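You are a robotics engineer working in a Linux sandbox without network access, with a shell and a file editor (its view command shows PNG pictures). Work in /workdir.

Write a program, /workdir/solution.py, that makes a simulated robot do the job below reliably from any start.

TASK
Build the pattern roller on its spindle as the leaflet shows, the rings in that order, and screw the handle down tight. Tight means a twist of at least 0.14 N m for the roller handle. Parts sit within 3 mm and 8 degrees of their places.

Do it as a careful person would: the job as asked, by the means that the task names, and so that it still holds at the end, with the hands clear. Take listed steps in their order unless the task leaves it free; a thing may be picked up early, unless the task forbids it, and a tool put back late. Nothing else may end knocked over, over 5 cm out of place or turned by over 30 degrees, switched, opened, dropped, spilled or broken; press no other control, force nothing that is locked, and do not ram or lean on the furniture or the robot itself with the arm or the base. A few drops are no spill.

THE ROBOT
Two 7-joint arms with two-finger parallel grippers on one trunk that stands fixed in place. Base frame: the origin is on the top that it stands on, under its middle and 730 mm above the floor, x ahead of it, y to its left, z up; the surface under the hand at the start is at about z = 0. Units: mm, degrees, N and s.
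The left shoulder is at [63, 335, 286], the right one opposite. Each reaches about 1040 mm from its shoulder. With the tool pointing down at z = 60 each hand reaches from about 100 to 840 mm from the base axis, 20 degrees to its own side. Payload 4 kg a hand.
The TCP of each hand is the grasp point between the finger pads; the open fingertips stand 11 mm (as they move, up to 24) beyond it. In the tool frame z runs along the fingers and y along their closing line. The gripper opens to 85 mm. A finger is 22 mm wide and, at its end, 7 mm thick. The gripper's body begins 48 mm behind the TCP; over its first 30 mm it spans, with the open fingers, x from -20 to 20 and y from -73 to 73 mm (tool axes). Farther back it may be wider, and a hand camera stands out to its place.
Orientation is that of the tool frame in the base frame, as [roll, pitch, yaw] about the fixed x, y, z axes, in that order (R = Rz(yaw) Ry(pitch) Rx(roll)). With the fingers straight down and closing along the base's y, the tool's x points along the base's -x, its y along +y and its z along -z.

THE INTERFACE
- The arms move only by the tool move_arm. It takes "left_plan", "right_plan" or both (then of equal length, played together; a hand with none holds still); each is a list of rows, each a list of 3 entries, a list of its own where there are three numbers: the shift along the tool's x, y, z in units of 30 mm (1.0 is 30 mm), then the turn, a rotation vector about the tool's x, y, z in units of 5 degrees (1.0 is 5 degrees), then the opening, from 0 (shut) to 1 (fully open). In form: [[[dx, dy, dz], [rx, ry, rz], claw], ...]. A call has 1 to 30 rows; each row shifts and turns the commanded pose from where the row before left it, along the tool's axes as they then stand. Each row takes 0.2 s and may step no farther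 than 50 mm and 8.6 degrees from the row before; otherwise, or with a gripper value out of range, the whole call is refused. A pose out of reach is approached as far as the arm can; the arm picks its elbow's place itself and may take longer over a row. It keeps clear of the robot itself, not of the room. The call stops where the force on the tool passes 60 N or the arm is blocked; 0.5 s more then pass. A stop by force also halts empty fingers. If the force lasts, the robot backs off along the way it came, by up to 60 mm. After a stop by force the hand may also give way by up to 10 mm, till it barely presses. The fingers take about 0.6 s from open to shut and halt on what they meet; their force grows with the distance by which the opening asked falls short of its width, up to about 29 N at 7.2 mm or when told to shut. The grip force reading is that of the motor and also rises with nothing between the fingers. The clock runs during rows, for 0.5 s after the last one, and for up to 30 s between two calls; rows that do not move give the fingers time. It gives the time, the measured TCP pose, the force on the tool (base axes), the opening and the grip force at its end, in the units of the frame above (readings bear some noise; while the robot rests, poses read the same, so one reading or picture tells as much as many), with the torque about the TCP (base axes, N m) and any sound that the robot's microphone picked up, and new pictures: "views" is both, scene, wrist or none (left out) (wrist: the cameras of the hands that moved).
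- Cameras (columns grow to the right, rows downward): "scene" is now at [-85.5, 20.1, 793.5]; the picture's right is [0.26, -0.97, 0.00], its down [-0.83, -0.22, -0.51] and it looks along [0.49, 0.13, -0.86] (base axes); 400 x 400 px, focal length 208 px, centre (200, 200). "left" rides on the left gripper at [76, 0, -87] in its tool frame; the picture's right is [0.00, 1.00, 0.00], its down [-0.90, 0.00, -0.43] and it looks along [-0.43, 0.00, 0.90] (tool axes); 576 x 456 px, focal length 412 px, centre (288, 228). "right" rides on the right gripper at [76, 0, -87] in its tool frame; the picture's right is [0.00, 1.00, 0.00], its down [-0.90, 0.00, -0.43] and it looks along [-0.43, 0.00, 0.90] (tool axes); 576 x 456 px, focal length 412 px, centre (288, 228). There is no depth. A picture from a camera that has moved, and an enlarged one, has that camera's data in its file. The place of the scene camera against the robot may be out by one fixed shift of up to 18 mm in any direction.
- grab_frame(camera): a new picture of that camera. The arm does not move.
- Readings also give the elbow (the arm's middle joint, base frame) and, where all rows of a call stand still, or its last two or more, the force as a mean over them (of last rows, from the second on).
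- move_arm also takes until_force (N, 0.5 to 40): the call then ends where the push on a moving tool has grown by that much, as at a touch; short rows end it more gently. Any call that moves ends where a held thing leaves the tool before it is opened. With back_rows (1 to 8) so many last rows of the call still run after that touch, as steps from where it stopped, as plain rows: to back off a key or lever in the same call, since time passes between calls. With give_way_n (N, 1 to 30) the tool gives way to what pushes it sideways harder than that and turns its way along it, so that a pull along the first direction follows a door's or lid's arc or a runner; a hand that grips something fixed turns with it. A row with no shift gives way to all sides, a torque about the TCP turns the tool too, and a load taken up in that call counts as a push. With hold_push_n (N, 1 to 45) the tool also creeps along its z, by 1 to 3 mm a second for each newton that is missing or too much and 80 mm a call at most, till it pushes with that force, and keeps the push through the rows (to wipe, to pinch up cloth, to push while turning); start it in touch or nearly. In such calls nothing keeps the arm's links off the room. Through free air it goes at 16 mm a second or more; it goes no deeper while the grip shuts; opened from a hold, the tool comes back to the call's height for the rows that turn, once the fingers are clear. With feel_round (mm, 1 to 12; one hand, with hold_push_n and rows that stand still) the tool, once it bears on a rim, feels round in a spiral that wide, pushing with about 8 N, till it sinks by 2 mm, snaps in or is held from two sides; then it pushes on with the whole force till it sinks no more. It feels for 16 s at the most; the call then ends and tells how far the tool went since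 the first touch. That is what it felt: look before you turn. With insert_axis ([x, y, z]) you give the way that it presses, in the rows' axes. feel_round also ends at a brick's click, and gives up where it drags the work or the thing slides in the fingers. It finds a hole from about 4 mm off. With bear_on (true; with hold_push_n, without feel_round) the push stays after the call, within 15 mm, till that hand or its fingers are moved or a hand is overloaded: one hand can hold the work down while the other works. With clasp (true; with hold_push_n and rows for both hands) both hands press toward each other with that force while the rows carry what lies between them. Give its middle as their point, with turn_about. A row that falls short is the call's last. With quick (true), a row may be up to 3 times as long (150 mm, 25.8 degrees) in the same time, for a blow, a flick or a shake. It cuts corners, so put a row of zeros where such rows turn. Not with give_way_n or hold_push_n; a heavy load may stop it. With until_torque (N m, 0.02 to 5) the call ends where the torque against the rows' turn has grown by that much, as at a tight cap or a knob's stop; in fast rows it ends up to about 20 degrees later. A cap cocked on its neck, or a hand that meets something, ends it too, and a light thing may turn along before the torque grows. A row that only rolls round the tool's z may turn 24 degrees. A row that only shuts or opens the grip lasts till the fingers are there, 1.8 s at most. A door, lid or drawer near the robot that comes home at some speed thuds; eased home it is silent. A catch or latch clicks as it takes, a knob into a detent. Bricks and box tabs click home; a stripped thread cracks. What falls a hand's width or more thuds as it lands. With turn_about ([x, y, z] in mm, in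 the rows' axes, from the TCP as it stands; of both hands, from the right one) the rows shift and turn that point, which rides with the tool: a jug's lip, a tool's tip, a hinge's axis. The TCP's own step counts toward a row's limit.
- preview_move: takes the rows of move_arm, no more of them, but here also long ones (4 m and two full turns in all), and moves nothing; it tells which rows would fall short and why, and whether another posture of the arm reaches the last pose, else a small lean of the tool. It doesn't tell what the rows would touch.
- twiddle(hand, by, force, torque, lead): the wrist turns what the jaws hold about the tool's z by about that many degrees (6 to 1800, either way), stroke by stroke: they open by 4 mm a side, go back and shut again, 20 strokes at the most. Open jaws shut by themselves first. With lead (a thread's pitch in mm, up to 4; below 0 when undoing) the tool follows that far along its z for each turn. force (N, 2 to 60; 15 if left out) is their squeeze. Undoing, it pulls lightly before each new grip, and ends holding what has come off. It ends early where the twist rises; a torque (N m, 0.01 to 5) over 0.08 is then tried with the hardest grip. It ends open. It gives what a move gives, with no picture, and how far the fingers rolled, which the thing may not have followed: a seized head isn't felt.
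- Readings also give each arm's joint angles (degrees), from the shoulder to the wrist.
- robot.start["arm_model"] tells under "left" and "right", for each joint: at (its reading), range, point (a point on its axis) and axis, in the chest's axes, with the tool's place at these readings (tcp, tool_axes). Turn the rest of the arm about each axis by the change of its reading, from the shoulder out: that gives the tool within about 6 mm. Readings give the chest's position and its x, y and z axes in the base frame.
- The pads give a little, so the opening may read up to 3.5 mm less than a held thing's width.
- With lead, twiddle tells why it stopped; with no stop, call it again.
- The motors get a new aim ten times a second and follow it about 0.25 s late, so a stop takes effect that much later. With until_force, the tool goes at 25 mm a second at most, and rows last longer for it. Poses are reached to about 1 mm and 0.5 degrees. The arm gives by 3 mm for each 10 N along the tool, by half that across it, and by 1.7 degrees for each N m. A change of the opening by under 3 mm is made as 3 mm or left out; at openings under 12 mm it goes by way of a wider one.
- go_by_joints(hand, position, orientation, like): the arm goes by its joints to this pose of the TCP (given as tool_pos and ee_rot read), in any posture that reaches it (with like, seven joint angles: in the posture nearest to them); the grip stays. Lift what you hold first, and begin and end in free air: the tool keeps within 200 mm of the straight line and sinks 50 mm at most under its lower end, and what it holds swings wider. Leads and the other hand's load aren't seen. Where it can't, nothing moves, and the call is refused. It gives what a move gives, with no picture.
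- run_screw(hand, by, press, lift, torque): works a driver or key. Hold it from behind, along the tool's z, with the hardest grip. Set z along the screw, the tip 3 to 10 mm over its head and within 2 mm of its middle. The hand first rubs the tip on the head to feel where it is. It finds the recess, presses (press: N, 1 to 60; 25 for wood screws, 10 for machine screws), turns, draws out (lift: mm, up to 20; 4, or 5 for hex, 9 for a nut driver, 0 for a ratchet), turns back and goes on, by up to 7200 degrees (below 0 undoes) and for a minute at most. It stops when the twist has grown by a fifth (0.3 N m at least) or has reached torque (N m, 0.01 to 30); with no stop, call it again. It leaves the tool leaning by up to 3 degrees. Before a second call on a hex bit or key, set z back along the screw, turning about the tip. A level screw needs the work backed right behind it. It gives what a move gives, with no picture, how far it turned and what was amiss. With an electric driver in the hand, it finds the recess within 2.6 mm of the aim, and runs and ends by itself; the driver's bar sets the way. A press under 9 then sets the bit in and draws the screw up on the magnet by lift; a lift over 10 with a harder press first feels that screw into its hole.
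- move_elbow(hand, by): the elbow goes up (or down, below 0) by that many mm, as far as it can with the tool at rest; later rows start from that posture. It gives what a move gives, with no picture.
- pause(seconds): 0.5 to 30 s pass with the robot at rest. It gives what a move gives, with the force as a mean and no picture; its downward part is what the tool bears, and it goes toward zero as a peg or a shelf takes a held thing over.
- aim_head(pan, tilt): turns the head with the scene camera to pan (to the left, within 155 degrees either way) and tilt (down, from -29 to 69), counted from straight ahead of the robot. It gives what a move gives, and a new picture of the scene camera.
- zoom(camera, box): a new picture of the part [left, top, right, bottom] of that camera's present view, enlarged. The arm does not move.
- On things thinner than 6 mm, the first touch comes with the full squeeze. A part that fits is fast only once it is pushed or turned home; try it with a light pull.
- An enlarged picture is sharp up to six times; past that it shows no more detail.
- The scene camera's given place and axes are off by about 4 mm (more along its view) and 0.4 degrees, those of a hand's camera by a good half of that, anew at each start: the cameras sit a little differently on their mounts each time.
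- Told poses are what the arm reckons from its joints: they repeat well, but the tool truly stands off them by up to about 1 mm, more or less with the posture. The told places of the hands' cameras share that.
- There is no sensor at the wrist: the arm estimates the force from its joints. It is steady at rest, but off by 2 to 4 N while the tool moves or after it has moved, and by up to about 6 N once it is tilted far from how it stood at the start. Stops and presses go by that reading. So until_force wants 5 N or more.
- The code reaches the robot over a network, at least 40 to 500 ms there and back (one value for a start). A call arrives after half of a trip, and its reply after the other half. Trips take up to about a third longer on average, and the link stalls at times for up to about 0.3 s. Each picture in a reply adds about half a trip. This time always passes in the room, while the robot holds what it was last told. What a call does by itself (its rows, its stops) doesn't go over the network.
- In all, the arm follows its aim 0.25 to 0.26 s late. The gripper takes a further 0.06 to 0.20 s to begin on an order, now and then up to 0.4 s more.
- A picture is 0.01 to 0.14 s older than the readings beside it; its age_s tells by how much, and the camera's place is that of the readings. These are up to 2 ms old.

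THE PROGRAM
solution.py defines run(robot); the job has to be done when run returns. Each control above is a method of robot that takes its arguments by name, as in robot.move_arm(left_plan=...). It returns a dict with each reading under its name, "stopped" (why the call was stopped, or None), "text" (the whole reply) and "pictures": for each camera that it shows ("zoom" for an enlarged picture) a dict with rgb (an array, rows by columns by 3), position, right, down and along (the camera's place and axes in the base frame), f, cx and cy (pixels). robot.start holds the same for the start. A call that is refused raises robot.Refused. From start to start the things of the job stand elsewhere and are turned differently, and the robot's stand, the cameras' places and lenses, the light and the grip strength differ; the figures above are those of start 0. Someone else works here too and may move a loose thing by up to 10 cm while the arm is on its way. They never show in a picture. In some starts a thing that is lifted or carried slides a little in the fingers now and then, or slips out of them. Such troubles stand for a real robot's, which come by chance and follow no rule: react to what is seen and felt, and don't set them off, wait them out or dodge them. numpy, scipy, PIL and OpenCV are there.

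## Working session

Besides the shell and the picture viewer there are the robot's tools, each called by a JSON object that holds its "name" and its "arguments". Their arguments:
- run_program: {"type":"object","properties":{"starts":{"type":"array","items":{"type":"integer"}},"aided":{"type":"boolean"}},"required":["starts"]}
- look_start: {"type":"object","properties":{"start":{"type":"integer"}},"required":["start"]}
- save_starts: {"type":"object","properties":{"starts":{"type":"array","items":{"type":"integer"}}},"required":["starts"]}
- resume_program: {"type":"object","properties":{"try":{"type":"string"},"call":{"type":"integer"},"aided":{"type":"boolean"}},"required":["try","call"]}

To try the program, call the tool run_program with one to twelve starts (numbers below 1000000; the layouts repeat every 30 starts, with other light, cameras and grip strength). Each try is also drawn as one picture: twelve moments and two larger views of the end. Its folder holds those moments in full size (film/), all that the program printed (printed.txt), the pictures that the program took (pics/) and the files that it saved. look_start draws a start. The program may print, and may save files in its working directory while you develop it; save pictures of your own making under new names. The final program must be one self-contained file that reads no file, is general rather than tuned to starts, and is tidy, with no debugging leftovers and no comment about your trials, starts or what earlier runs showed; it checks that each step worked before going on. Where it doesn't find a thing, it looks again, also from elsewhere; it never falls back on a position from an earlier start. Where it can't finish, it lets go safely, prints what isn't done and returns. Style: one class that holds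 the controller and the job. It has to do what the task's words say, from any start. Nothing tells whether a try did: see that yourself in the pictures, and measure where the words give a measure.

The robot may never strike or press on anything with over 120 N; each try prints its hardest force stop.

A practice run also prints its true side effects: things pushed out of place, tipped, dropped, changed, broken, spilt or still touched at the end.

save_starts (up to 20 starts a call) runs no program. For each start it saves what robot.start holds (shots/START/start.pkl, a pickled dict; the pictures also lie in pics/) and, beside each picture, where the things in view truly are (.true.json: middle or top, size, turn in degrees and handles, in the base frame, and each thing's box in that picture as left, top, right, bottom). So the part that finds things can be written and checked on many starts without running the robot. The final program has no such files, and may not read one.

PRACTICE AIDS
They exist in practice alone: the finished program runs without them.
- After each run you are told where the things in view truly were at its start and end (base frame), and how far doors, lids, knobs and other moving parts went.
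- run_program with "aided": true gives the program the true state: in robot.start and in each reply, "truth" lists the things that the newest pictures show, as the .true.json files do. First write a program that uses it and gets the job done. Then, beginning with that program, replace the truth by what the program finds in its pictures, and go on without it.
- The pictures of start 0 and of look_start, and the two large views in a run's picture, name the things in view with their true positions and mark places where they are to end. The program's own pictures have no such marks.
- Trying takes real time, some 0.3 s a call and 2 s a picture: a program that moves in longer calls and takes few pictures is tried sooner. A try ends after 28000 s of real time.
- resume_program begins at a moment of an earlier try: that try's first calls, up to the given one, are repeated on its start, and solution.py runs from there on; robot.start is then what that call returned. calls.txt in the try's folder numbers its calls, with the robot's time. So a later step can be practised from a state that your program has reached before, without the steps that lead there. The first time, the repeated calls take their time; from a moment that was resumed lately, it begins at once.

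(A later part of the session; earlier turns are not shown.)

View /workdir/pics/sheet0.png

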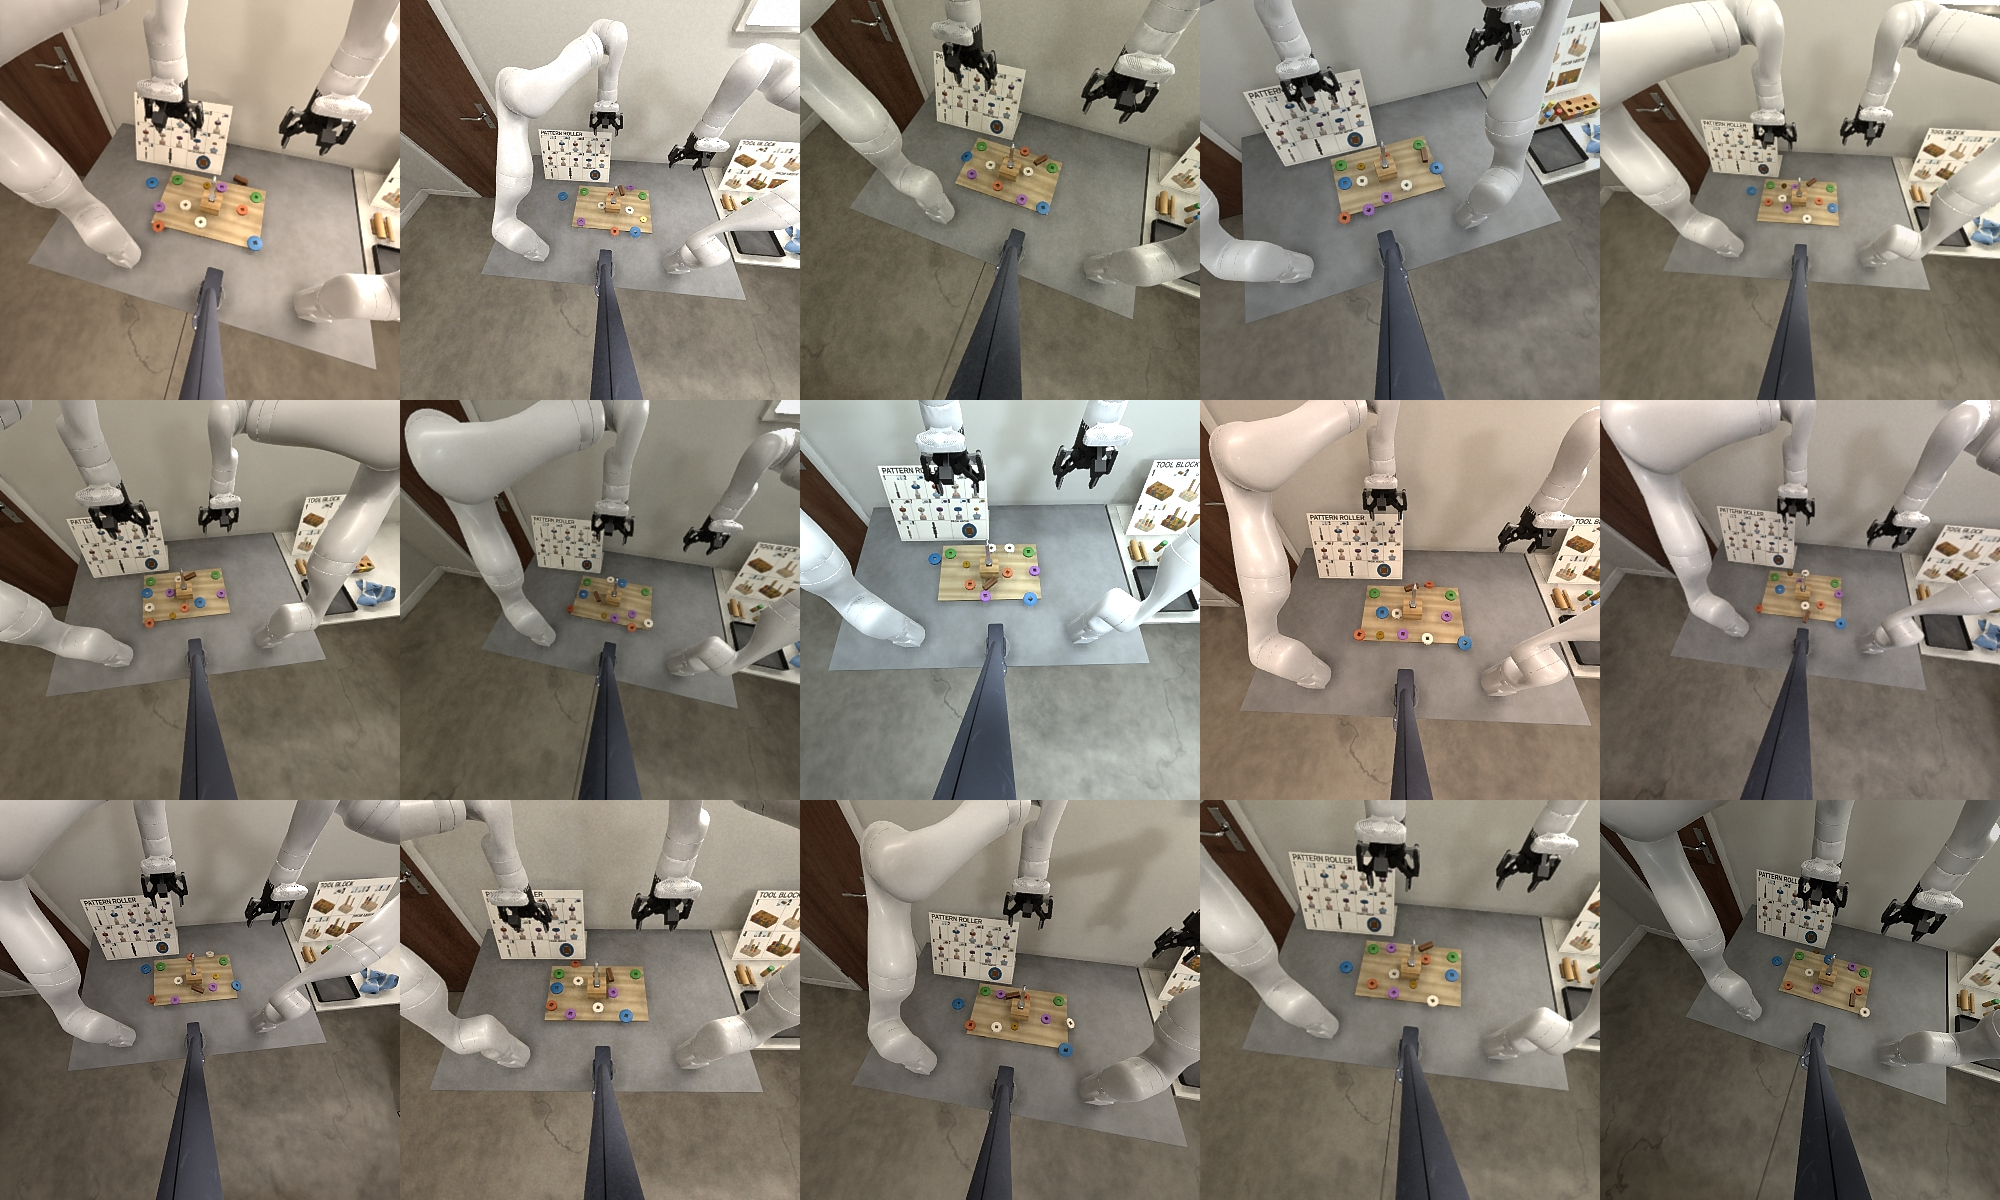

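```bash
mkdir -p /workdir/dev && cd /workdir && cat > dev/base.py <<'EOF'
import numpy as np, cv2, pickle
from scipy.spatial.transform import Rotation as Rot
def rotm(rpy): return Rot.from_euler('xyz', rpy, degrees=True).as_matrix()
def rpy(R): return Rot.from_matrix(R).as_euler('xyz', degrees=True)
DOWN=np.diag([-1.,1.,-1.])
def Rz(a): return Rot.from_euler('z',a,degrees=True).as_matrix()
def Ry(a): return Rot.from_euler('y',a,degrees=True).as_matrix()
def Rx(a): return Rot.from_euler('x',a,degrees=True).as_matrix()
class B:
    def __init__(s,robot):
        s.r=robot; s.last=robot.start; s.n=0
        s.grip={h:min(1,s.last[h+'_finger_gap']/85) for h in('left','right')}
    def pose(s,h): return np.array(s.last[h+'_tool_pos']),rotm(s.last[h+'_ee_rot'])
    def go(s,h,p,R=None,grip=None,step=40,**kw):
        p0,R0=s.pose(h); p=np.array(p,float)
        if R is None: R=R0
        if grip is not None: s.grip[h]=grip
        rv=Rot.from_matrix(R0.T@R).as_rotvec(degrees=True)
        n=int(max(1,np.ceil(np.linalg.norm(p-p0)/step),np.ceil(np.linalg.norm(rv)/8)))
        rows=[];Rc=R0
        for i in range(n):
            rows.append([list(Rc.T@(p-p0)/n/30),list(rv/n/5),s.grip[h]])
            Rc=Rc@Rot.from_rotvec(rv/n,degrees=True).as_matrix()
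        for i in range(0,n,30):
            s.last=s.r.move_arm(**{h+'_plan':rows[i:i+30]},**kw)
            if s.last['stopped']: print('STOP',s.last['stopped']); break
        return s.last
    def save(s,name,pic):
        cv2.imwrite(name+'.png',pic['rgb'][:,:,::-1]); pickle.dump(pic,open(name+'.pkl','wb'))
    def snap(s,cam,name,box=None):
        if box is None: r=s.r.grab_frame(camera=cam); pic=r['pictures'][cam]
        else: r=s.r.zoom(camera=cam,box=[float(b) for b in box]); pic=r['pictures']['zoom']
        s.save(name,pic); return pic
def proj(pic,P):
    d=np.array(P,float)-pic['position']
    return np.array([pic['cx']+pic['f']*(d@pic['right'])/(d@pic['along']),pic['cy']+pic['f']*(d@pic['down'])/(d@pic['along'])]).T
def truth(r,name): return [t for t in r['truth'] if t['name']==name]
EOF
cat > dev/e1.py <<'EOF'
def run(robot):
    b=B(robot)
    print(robot.start['truth'])
    T=robot.start['truth']
    if isinstance(T,dict): T=T.get('things',T)
    sp=np.array([t for t in T if t['name']=='roller spindle'][0]['centre'])
    lf=np.array([t for t in T if t['name']=='pattern roller leaflet'][0]['centre'])
    # camera facing the leaflet
    R=Ry(-38)@DOWN
    along=R@np.array([-.431,0,.9023])
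    cam=lf-along*400+np.array([0,0,40])
    p=cam-R@np.array([76,0,-87])
    r=b.go('left',p,R); print(r['text'])
    pic=b.snap('left','leaf')
    for i,box in enumerate([[40,0,300,200],[280,0,540,200],[40,180,300,380],[280,180,540,380]]):
        z=b.snap('left','leafz%d'%i,box); print({k:(v if k!='rgb' else v.shape) for k,v in z.items()})
    b.go('left',[300,400,400],DOWN)
    r=b.go('right',sp*[1,1,0]+[-10,0,290],DOWN); print(r['text'])
    pic=b.snap('right','sp0')
    u=proj(pic,sp+[0,0,90])
    b.snap('right','sp0z',[u[0]-80,u[1]-80,u[0]+80,u[1]+80])
    pic=b.snap('scene','sc')
    u=proj(pic,sp)
    z=b.snap('scene','scz',[u[0]-35,u[1]-35,u[0]+35,u[1]+35]);print({k:(v if k!='rgb' else v.shape) for k,v in z.items()})
    hd=np.array([t for t in T if t['name']=='roller handle'][0]['centre'])
    r=b.go('right',sp*[1,1,0]+[-10,-150,290],DOWN)
    r=b.go('right',hd+[0,0,130],DOWN); b.snap('right','h0')
    R=Rz(70)@Ry(-20)@DOWN
    r=b.go('right',hd+[-20,-60,100],R); b.snap('right','h1'); print(r['text'])
    R=Rz(90)@Ry(-50)@DOWN
    r=b.go('right',sp*[1,1,0]+[0,-200,150],R); b.snap('right','sp1'); print(r['text'])
EOF
cat dev/base.py dev/e1.py > solution.py
```

```text
(no output)
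```

{"name": "run_program", "arguments": {"starts": [0], "aided": true}}

```text
start 0: the program ran to its end; ended at 20 s after 19 calls; force stops 0; side effects: none; picture: runs/004_start0/film.png
truly, at the start (base frame, mm): blue guide ring middle [226.0, -126.0, 17.0], turned 21.0 degrees; leaf pattern ring middle [196.0, 258.0, 17.0], turned 123.0 degrees; daisy pattern ring middle [254.0, 98.0, 20.0], turned 54.0 degrees; wave pattern ring middle [278.0, 284.0, 20.0], turned 46.0 degrees; leaf pattern ring middle [354.0, -56.0, 20.0], turned 32.0 degrees; daisy pattern ring middle [314.0, 180.0, 20.0], turned -122.0 degrees; wave pattern ring middle [443.0, 51.0, 20.0], turned -166.0 degrees; blue guide ring middle [395.0, 367.0, 5.0], turned -179.0 degrees; brass collar middle [438.0, 118.0, 17.0], turned 30.0 degrees; roller handle middle [512.0, -25.0, 12.0], turned -16.0 degrees; roller spindle middle [343.0, 75.0, 121.0], turned -90.0 degrees; green guide ring middle [433.0, -105.0, 17.0], turned -90.0 degrees; green guide ring middle [433.0, 255.0, 17.0], turned -90.0 degrees; pattern roller ware board middle [343.0, 75.0, 34.0], turned -90.0 degrees; pattern roller leaflet middle [610.0, 285.0, 133.0], turned -88.0 degrees
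truly, at the end (base frame, mm): blue guide ring middle [226.0, -126.0, 17.0], turned 21.0 degrees; leaf pattern ring middle [196.0, 258.0, 17.0], turned 123.0 degrees; daisy pattern ring middle [254.0, 98.0, 20.0], turned 54.0 degrees; wave pattern ring middle [278.0, 284.0, 20.0], turned 46.0 degrees; leaf pattern ring middle [354.0, -56.0, 20.0], turned 32.0 degrees; daisy pattern ring middle [314.0, 180.0, 20.0], turned -122.0 degrees; wave pattern ring middle [443.0, 51.0, 20.0], turned -166.0 degrees; blue guide ring middle [395.0, 367.0, 5.0], turned -179.0 degrees; brass collar middle [438.0, 118.0, 17.0], turned 30.0 degrees; roller handle middle [512.0, -25.0, 12.0], turned -16.0 degrees; green guide ring middle [433.0, -105.0, 17.0], turned -90.0 degrees; roller spindle middle [343.0, 75.0, 121.0], turned -90.0 degrees; pattern roller ware board middle [343.0, 75.0, 34.0], turned -90.0 degrees; green guide ring middle [433.0, 255.0, 17.0], turned -90.0 degrees
 -0.6]
left_wrist_torque: [-0.37, 0.03, -0.11]
left_finger_gap: 85.1
left_gripper_force: 0.2
left_joint angles: [58.3, -20.6, 49.5, 98.5, 15.7, 94.8, 170.8]
left_elbow: [-9.0, 456.1, 681.0]
right_tool_pos: [332.9, 73.7, 290.3]
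right_ee_rot: [-180.0, 0.0, 180.0]
right_force: [-0.3, -0.1, -0.2]
right_wrist_torque: [-0.16, -0.05, 0.11]
right_finger_gap: 85.1
right_gripper_force: 0.1
right_joint angles: [37.7, 28.4, -30.2, 76.1, 14.1, 79.1, 112.6]
right_elbow: [220.0, -214.0, 656.9]
right joints allow a turn about the tool's z of: [350.0, -100.0]
chest position: [-0.0, -0.0, 285.8]
chest axes: [[1.0, 0.0, 0.0], [0.0, 1.0, 0.0], [0.0, 0.0, 1.0]]
head pan, tilt: [15.1, 59.4]
{'position': array([-85.5,  20.1, 793.5]), 'right': array([ 0.261 , -0.9653,  0.    ]), 'down': array([-0.8311, -0.2247, -0.5086]), 'along': array([ 0.491 ,  0.1328, -0.861 ]), 'f': 1187.9, 'cx': 112.0, 'cy': 239.4, 'age_s': 0.049, 'rgb': (400, 400, 3)}
time_s: 16.8
left_tool_pos: [300.0, 400.0, 400.8]
left_ee_rot: [179.9, 0.2, 180.0]
left_force: [1.2, 1.6, -0.4]
left_wrist_torque: [-0.37, 0.05, -0.1]
left_finger_gap: 85.1
left_gripper_force: 0.0
left_joint angles: [58.3, -20.7, 49.5, 98.5, 15.7, 94.8, 170.8]
left_elbow: [-9.0, 456.1, 681.0]
right_tool_pos: [492.0, -84.8, 111.2]
right_ee_rot: [179.9, 20.0, -109.8]
right_force: [0.1, -1.1, -0.9]
right_wrist_torque: [0.02, -0.25, -0.02]
right_finger_gap: 85.1
right_gripper_force: 0.1
right_joint angles: [-21.0, 55.9, -71.7, 107.0, 61.1, 45.6, 175.7]
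right_elbow: [378.1, -463.0, 527.0]
right joints allow a turn about the tool's z of: [360.0, -10.0]
chest position: [-0.0, -0.0, 285.8]
chest axes: [[1.0, 0.0, 0.0], [0.0, 1.0, 0.0], [0.0, 0.0, 1.0]]
head pan, tilt: [15.1, 59.4]
time_s: 20.0
left_tool_pos: [299.9, 400.4, 400.5]
left_ee_rot: [179.9, 0.2, 180.0]
left_force: [0.9, 1.9, -0.7]
left_wrist_torque: [-0.43, 0.03, -0.1]
left_finger_gap: 85.1
left_gripper_force: 0.1
left_joint angles: [58.3, -20.7, 49.6, 98.6, 15.8, 94.8, 170.8]
left_elbow: [-9.0, 456.1, 681.0]
right_tool_pos: [341.3, -123.6, 149.2]
right_ee_rot: [-179.9, 49.9, -90.2]
right_force: [-0.8, -1.4, 1.0]
right_wrist_torque: [-0.19, 0.17, -0.27]
right_finger_gap: 85.1
right_gripper_force: 0.1
right_joint angles: [-32.1, 117.6, -138.7, 135.7, 81.9, 93.2, 174.9]
right_elbow: [368.9, -543.1, 95.0]
right joints allow a turn about the tool's z of: [360.0, 0.0]
chest position: [-0.0, -0.0, 285.8]
chest axes: [[1.0, 0.0, 0.0], [0.0, 1.0, 0.0], [0.0, 0.0, 1.0]]
head pan, tilt: [15.1, 59.4]
```

```bash
cd /workdir/runs/004_start0; ls . pics film; cat calls.txt; head -c 3000 printed.txt
```

```text
.:
calls.txt
film
film.png
h0.pkl
h0.png
h1.pkl
h1.png
leaf.pkl
leaf.png
leafz0.pkl
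leafz0.png
leafz1.pkl
leafz1.png
leafz2.pkl
leafz2.png
leafz3.pkl
leafz3.png
pics
printed.txt
sc.pkl
sc.png
scz.pkl
scz.png
solution.py
sp0.pkl
sp0.png
sp0z.pkl
sp0z.png
sp1.pkl
sp1.png

film:
00_0s.png
01_0s.png
02_8s.png
03_8s.png
04_9s.png
05_9s.png
06_14s.png
07_14s.png
08_20s.png
09_20s.png
10_20s.png
11_20s.png

pics:
000_left.json
000_left.png
000_right.json
000_right.png
000_scene.json
000_scene.png
002_left.json
002_left.png
003_zoom.json
003_zoom.png
004_zoom.json
004_zoom.png
005_zoom.json
005_zoom.png
006_zoom.json
006_zoom.png
010_right.json
010_right.png
011_zoom.json
011_zoom.png
012_scene.json
012_scene.png
013_zoom.json
013_zoom.png
017_right.json
017_right.png
019_right.json
019_right.png
022_right.json
022_right.png
1 1.6 s move_arm
2 1.8 s grab_frame
3 2.1 s zoom
4 2.4 s zoom
5 2.7 s zoom
6 2.9 s zoom
7 4.9 s move_arm
8 7.8 s move_arm
9 7.9 s grab_frame
10 8.2 s zoom
11 8.5 s grab_frame
12 8.8 s zoom
13 11.1 s move_arm
14 13.8 s move_arm
15 13.9 s grab_frame
16 16.8 s move_arm
17 17.0 s grab_frame
18 20.0 s move_arm
19 20.2 s grab_frame
[{'name': 'blue guide ring', 'centre': [226.0, -126.0, 17.0], 'size': [58.0, 58.0, 10.0], 'yaw': 21.0, 'tilt': 0, 'foot_top_z': [12.0, 22.0]}, {'name': 'leaf pattern ring', 'centre': [196.0, 258.0, 17.0], 'size': [46.0, 46.0, 15.0], 'yaw': 123.0, 'tilt': 26, 'foot_top_z': [-4.0, 38.0]}, {'name': 'daisy pattern ring', 'centre': [254.0, 98.0, 20.0], 'size': [46.0, 46.0, 15.0], 'yaw': 54.0, 'tilt': 0, 'foot_top_z': [12.0, 27.0]}, {'name': 'wave pattern ring', 'centre': [278.0, 284.0, 20.0], 'size': [46.0, 46.0, 15.0], 'yaw': 46.0, 'tilt': 0, 'foot_top_z': [12.0, 27.0]}, {'name': 'leaf pattern ring', 'centre': [354.0, -56.0, 20.0], 'size': [46.0, 46.0, 15.0], 'yaw': 32.0, 'tilt': 0, 'foot_top_z': [12.0, 27.0]}, {'name': 'daisy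 pattern ring', 'centre': [314.0, 180.0, 20.0], 'size': [46.0, 46.0, 15.0], 'yaw': -122.0, 'tilt': 0, 'foot_top_z': [12.0, 27.0]}, {'name': 'wave pattern ring', 'centre': [443.0, 51.0, 20.0], 'size': [46.0, 46.0, 15.0], 'yaw': -166.0, 'tilt': 0, 'foot_top_z': [12.0, 27.0]}, {'name': 'blue guide ring', 'centre': [395.0, 367.0, 5.0], 'size': [58.0, 58.0, 10.0], 'yaw': -179.0, 'tilt': 0, 'foot_top_z': [0.0, 10.0]}, {'name': 'brass collar', 'centre': [438.0, 118.0, 17.0], 'size': [34.0, 34.0, 10.0], 'yaw': 30.0, 'tilt': 0, 'foot_top_z': [12.0, 22.0]}, {'name': 'roller handle', 'centre': [512.0, -25.0, 12.0], 'size': [24.0, 24.0, 68.0], 'yaw': -16.0, 'tilt': 90, 'foot_top_z': [0.0, 24.0]}, {'name': 'roller spindle', 'centre': [343.0, 75.0, 121.0], 'size': [34.0, 34.0, 208.0], 'yaw': -90.0, 'tilt': 0, 'foot_top_z': [17.0, 225.0]}, {'name': 'green guide ring', 'centre': [433.0, -105.0, 17.0], 'size': [52.0, 52.0, 10.0], 'yaw': -90.0, 'tilt': 0, 'foot_top_z': [12.0, 22.0]}, {'name': 'green guide ring', 'centre': [433.0, 255.0, 17.0], 'size': [52.0, 52.0, 10.0], 'yaw': -90.0, 'tilt': 0, 'foot_top_z': [12.0, 22.0]}, {'name': 'pattern roller ware board', 'centre': [343.0, 75.0, 34.0], 'size': [440.0, 280.0, 67.0], 'yaw': -90.0, 'tilt': 0, 'foot_top_z': [0.0, 67.0]}, {'name': 'pattern roller leaflet', 'centre': [610.0, 285.0, 133.0], 'size': [420.0, 193.0, 265.0], 'yaw': -88.0, 'tilt': 0, 'foot_top_z': [0.0, 265.0]}]
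time_s: 1.6
left_tool_pos: [365.5, 284.6, 328.7]
left_ee_rot: [-179.8, 37.9, -179.7]
left_force: [2.0, 1.7, -0.4]
left_wrist_torque: [-0.32, -0.02, -0.47]
left_finger_gap: 85.1
left_gripper_force: 0.1
left_joint angles: [31.1, -25.0, 5.4, 132.5, 27.7, 40.5, 138.2]
left_elbow: [-88.9, 426.0, 667.0]
right_tool_pos: [349.0, -140.3, 414.1]
right_ee_rot: [-180.0, 0.0, 180.0]
right_force: [-0.1, -0.4, 0.0]
right_wrist_torque: [0.04, -0.02, -0.02]
right_finger_gap: 85.1
right_gripper_force: 0.0
right_joint angles: [11.1, 5.4, -24.8, 81.7, 2.3, 93.3, 144.4]
right_elbow: [98.0, -329.1, 705.2]
left joints allow a turn about the tool's z of: [100.0, -360.0]
chest position: [-0.0, -0.0, 285.8]
chest axes: [[1.0, 0.0, 0.0], [0.0, 1.0, 0.0], [0.0, 0.0, 1.0]]
head pan, tilt: [15.1, 59.4]
{'position': array([252.4, 283.7, 351.5]), 'right': arr
```

View /workdir/runs/004_start0/film.png

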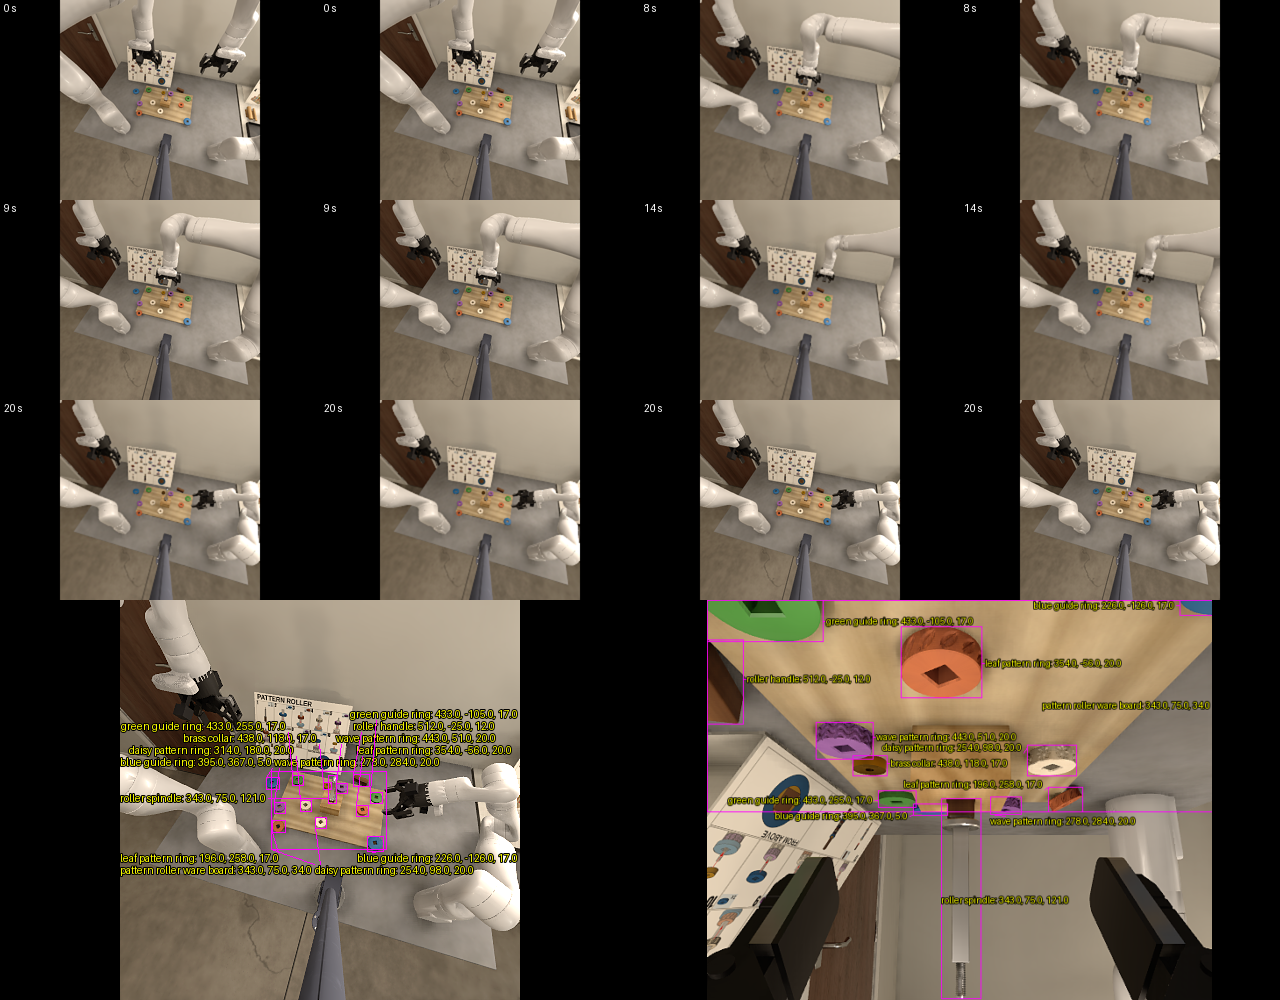

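```bash
cd /workdir/runs/004_start0; python -c "
import cv2,numpy as np
a=[cv2.imread(f'leafz{i}.png') for i in range(4)]
print([x.shape for x in a])
m=np.vstack([np.hstack(a[:2]),np.hstack(a[2:])])[::-1,::-1]
cv2.imwrite('/workdir/pics/leafz.png',m)
cv2.imwrite('/workdir/pics/leaf.png',cv2.resize(cv2.imread('leaf.png')[::-1,::-1],None,fx=2,fy=2,interpolation=cv2.INTER_CUBIC))
a=[cv2.imread(f'{n}.png') for n in ['sp0','sp0z','h0','h1']]
a=[cv2.resize(x,(576,456)) for x in a]
cv2.imwrite('/workdir/pics/m.png',np.vstack([np.hstack(a[:2]),np.hstack(a[2:])]))
"
```

```text
[(456, 576, 3), (456, 576, 3), (456, 576, 3), (456, 576, 3)]
```

View /workdir/pics/leaf.png

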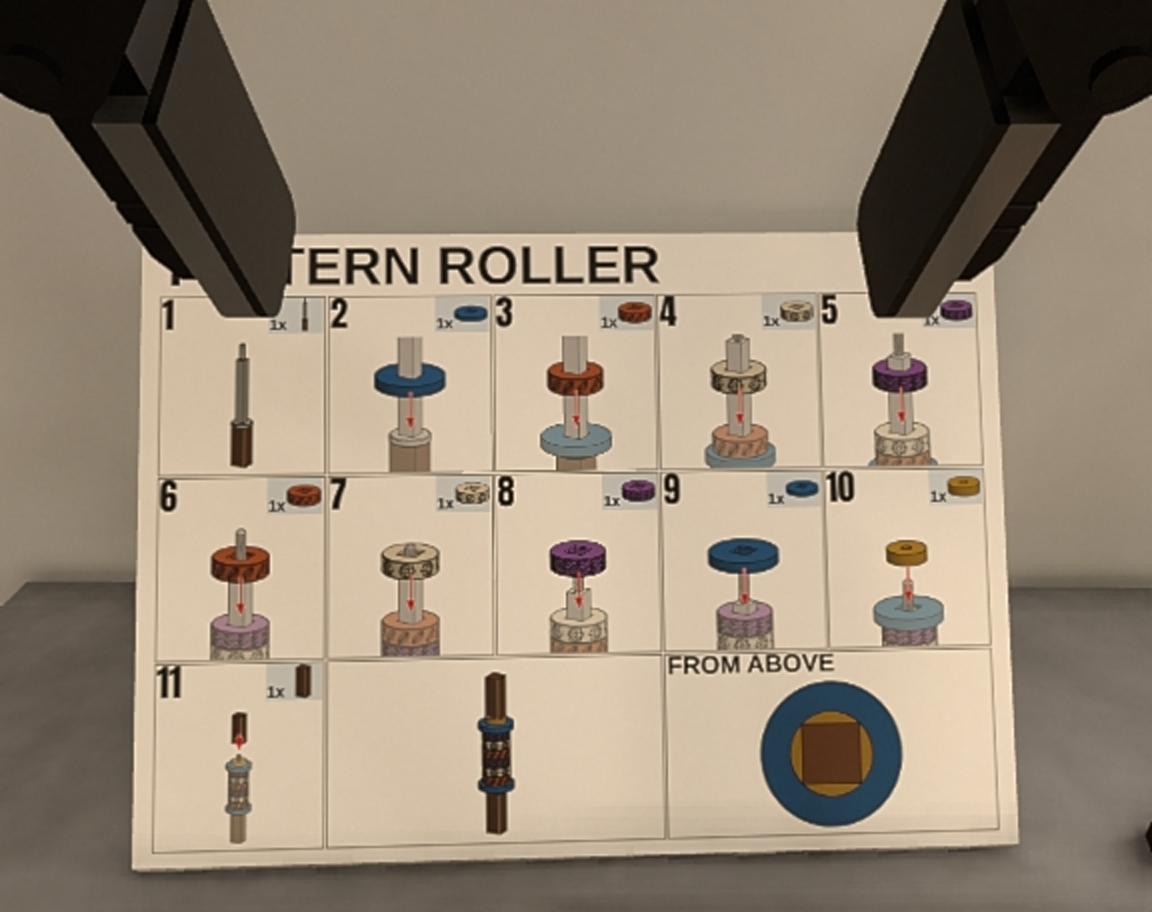

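View /workdir/pics/leafz.png

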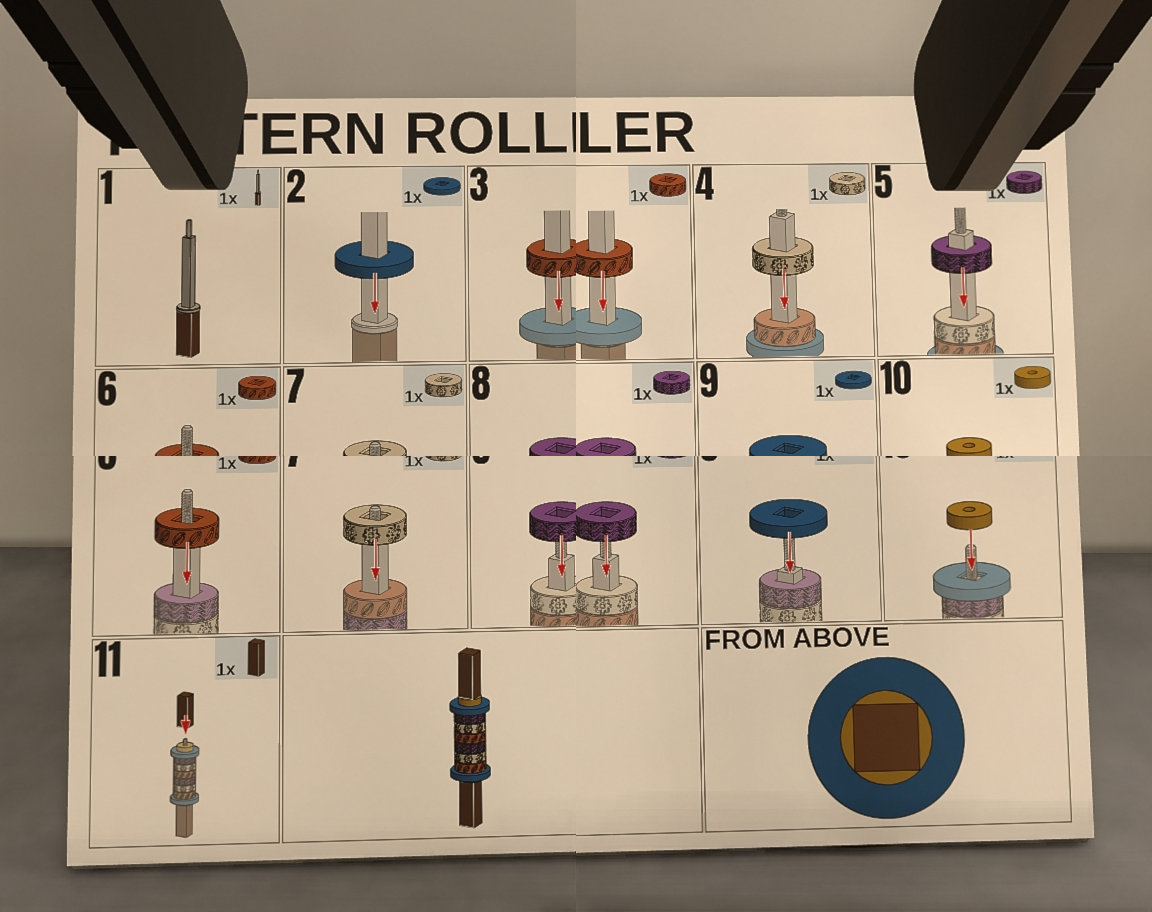

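View /workdir/pics/m.png

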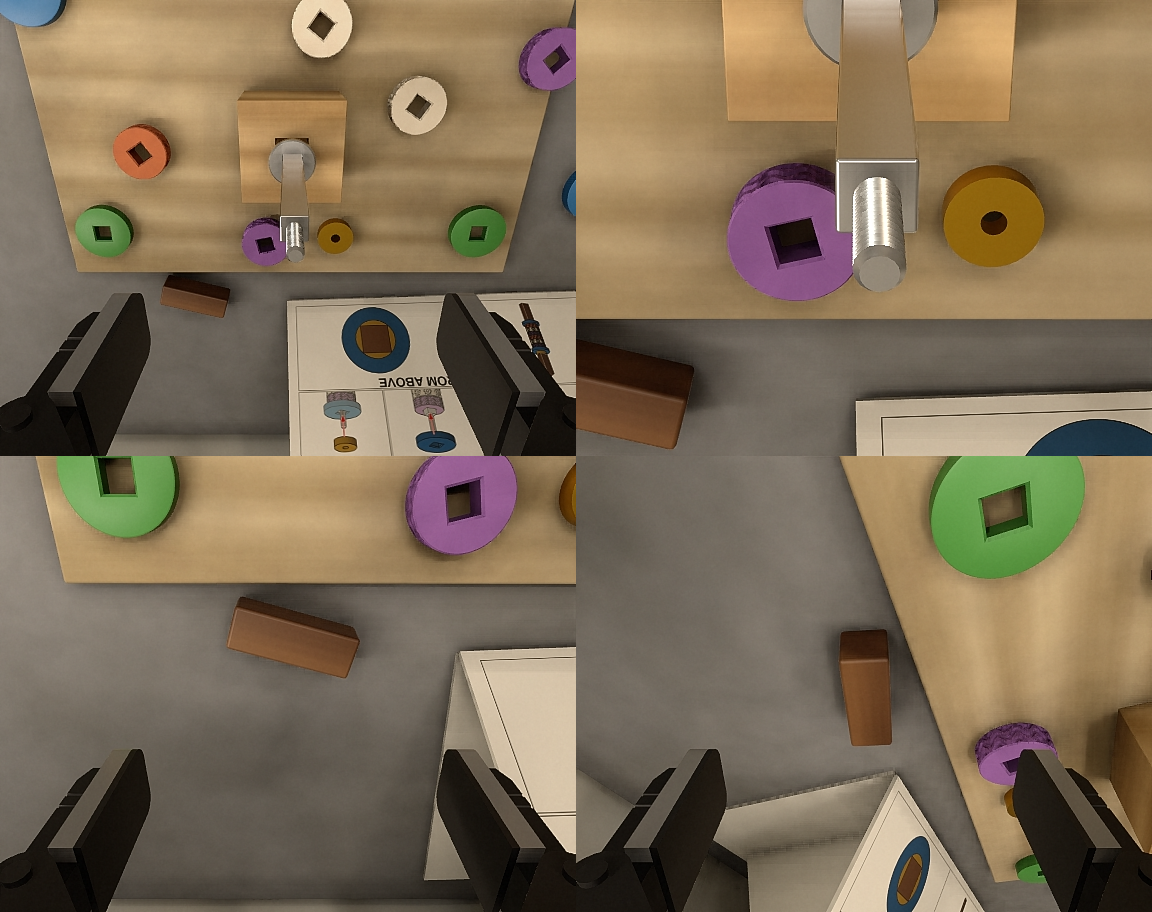

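```bash
cd /workdir
python - <<'EOF'
import pickle,numpy as np,cv2
exec(open('dev/base.py').read())
def back(pic,u,v,z):
    d=pic['along']+pic['right']*(u-pic['cx'])/pic['f']+pic['down']*(v-pic['cy'])/pic['f']
    return pic['position']+d*(z-pic['position'][2])/d[2]
p=pickle.load(open('runs/004_start0/sp1.pkl','rb'))
im=cv2.resize(p['rgb'][:,:,::-1],None,fx=3,fy=3,interpolation=cv2.INTER_CUBIC)
for z in range(10,240,10):
    u=proj(p,[343,75-7,z])*3
    cv2.line(im,(int(u[0])+40,int(u[1])),(int(u[0])+90,int(u[1])),(0,0,255),1); cv2.putText(im,str(z),(int(u[0])+95,int(u[1])+5),0,.5,(0,0,255),1)
cv2.imwrite('pics/m.png',im[400:,600:1150][::1])
p=pickle.load(open('runs/004_start0/sp0z.pkl','rb'))
print(back(p,261,160,197),back(p,342,160,197),back(p,264,231,197))
print(back(p,283,270,225),back(p,330,270,225))
print(back(p,189,227,27),back(p,242,216,27),back(p,246,260,27),back(p,200,270,27))
print(back(p,404,223,22),back(p,431,223,22),back(p,367,222,22),back(p,468,222,22))
print(back(p,152,120,67),back(p,434,120,67))
EOF
cat > dev/e2.py <<'EOF'
def run(robot):
    b=B(robot)
    T=robot.start['truth']
    sp=np.array([t for t in T if t['name']=='roller spindle'][0]['centre'])
    b.go('left',[330,520,400],DOWN)
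    r=robot.aim_head(pan=22,tilt=50)
    pic=r['pictures']['scene']; b.save('sc',pic)
    lf=[t for t in r['truth'] if t['name']=='pattern roller leaflet']
    print(lf)
    u=proj(pic,lf[0]['centre']); w=pic['f']*0.3
    b.snap('scene','leaf',[u[0]-w,u[1]-w,u[0]+w,u[1]+w])
EOF
cat dev/base.py dev/e2.py > solution.py
```

```text
[337.35420446  70.54176959 197.        ] [337.35103253  84.09657729 197.        ] [350.72558417  70.95967365 197.        ]
[342.71850253  74.20040163 225.        ] [342.71736468  81.14759421 225.        ]
[437.22562468  43.01413754  27.        ] [433.10730562  60.79757033  27.        ] [449.79342486  61.91427463  27.        ] [453.67417422  46.20353465  27.        ]
[438.25622976 115.43786631  22.        ] [438.25445036 124.58335719  22.        ] [437.8789055  102.89367216  22.        ] [437.87223001 137.09052534  22.        ]
[382.58551804  37.21190881  67.        ] [382.56487307 117.22097335  67.        ]
```

View /workdir/pics/m.png

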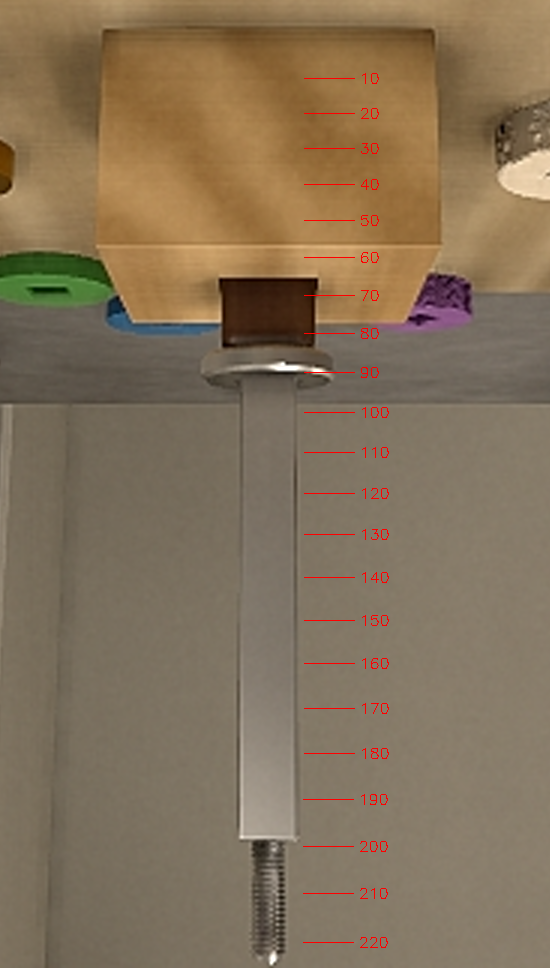

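{"name": "run_program", "arguments": {"starts": [1,4], "aided": true}}

```text
start 1: the program crashed; ended at 7 s after 2 calls; force stops 0; side effects: none; picture: runs/005_start1/film.png
truly, at the start (base frame, mm): blue guide ring middle [200.0, -152.0, 16.0], turned -44.0 degrees; leaf pattern ring middle [194.0, -42.0, 16.0], turned 177.0 degrees; daisy pattern ring middle [324.0, -122.0, 20.0], turned -70.0 degrees; wave pattern ring middle [231.0, 145.0, 20.0], turned 135.0 degrees; leaf pattern ring middle [418.0, -15.0, 20.0], turned 158.0 degrees; daisy pattern ring middle [341.0, 39.0, 20.0], turned 97.0 degrees; wave pattern ring middle [487.0, -131.0, 18.0], turned 86.0 degrees; blue guide ring middle [396.0, 286.0, 5.0], turned 23.0 degrees; brass collar middle [275.0, -199.0, 17.0], turned -102.0 degrees; roller handle middle [456.0, -74.0, 24.0], turned 7.0 degrees; pattern roller leaflet middle [620.0, 220.0, 133.0], turned -89.0 degrees; roller spindle middle [343.0, -25.0, 121.0], turned -90.0 degrees; green guide ring middle [433.0, -205.0, 17.0], turned -90.0 degrees; green guide ring middle [433.0, 155.0, 17.0], turned -90.0 degrees; pattern roller ware board middle [343.0, -25.0, 34.0], turned -90.0 degrees
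truly, at the end (base frame, mm): blue guide ring middle [200.0, -152.0, 16.0], turned -44.0 degrees; leaf pattern ring middle [194.0, -42.0, 16.0], turned 177.0 degrees; daisy pattern ring middle [324.0, -122.0, 20.0], turned -70.0 degrees; wave pattern ring middle [231.0, 145.0, 20.0], turned 135.0 degrees; leaf pattern ring middle [418.0, -15.0, 20.0], turned 158.0 degrees; daisy pattern ring middle [341.0, 39.0, 20.0], turned 97.0 degrees; wave pattern ring middle [487.0, -131.0, 18.0], turned 86.0 degrees; blue guide ring middle [396.0, 286.0, 5.0], turned 23.0 degrees; brass collar middle [275.0, -199.0, 17.0], turned -102.0 degrees; roller handle middle [456.0, -74.0, 24.0], turned 7.0 degrees; green guide ring middle [433.0, -205.0, 17.0], turned -90.0 degrees; roller spindle middle [343.0, -25.0, 121.0], turned -90.0 degrees; pattern roller ware board middle [343.0, -25.0, 34.0], turned -90.0 degrees
[]
Traceback (most recent call last):
  File "solution.py", line 47, in run
    u=proj(pic,lf[0]['centre']); w=pic['f']*0.3
               ~~^^^
IndexError: list index out of range

start 4: the program ran to its end; ended at 6 s after 3 calls; force stops 0; side effects: none; picture: runs/005_start4/film.png
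truly, at the start (base frame, mm): blue guide ring middle [303.0, -163.0, 17.0], turned 93.0 degrees; leaf pattern ring middle [314.0, 197.0, 20.0], turned -84.0 degrees; daisy pattern ring middle [227.0, -24.0, 20.0], turned 61.0 degrees; wave pattern ring middle [423.0, 56.0, 20.0], turned 158.0 degrees; leaf pattern ring middle [339.0, -87.0, 20.0], turned 20.0 degrees; daisy pattern ring middle [343.0, 122.0, 20.0], turned -90.0 degrees; wave pattern ring middle [283.0, 89.0, 20.0], turned -94.0 degrees; blue guide ring middle [393.0, 316.0, 5.0], turned 34.0 degrees; brass collar middle [433.0, 122.0, 17.0], turned -90.0 degrees; roller handle middle [466.0, -41.0, 24.0], turned 135.0 degrees; roller spindle middle [343.0, 25.0, 121.0], turned -90.0 degrees; green guide ring middle [433.0, -155.0, 17.0], turned -90.0 degrees; pattern roller ware board middle [343.0, 25.0, 34.0], turned -90.0 degrees; green guide ring middle [433.0, 205.0, 17.0], turned -90.0 degrees
truly, at the end (base frame, mm): blue guide ring middle [303.0, -163.0, 17.0], turned 93.0 degrees; leaf pattern ring middle [314.0, 197.0, 20.0], turned -84.0 degrees; daisy pattern ring middle [227.0, -24.0, 20.0], turned 61.0 degrees; wave pattern ring middle [423.0, 56.0, 20.0], turned 158.0 degrees; leaf pattern ring middle [339.0, -87.0, 20.0], turned 20.0 degrees; daisy pattern ring middle [343.0, 122.0, 20.0], turned -90.0 degrees; wave pattern ring middle [283.0, 89.0, 20.0], turned -94.0 degrees; blue guide ring middle [393.0, 316.0, 5.0], turned 34.0 degrees; brass collar middle [433.0, 122.0, 17.0], turned -90.0 degrees; roller handle middle [466.0, -41.0, 24.0], turned 135.0 degrees; green guide ring middle [433.0, -155.0, 17.0], turned -90.0 degrees; roller spindle middle [343.0, 25.0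, 121.0], turned -90.0 degrees; pattern roller ware board middle [343.0, 25.0, 34.0], turned -90.0 degrees; pattern roller leaflet middle [608.0, 378.0, 133.0], turned -92.0 degrees
[{'name': 'pattern roller leaflet', 'centre': [608.0, 378.0, 133.0], 'size': [420.0, 193.0, 265.0], 'yaw': -92.0, 'tilt': 0, 'foot_top_z': [0.0, 265.0]}]
```

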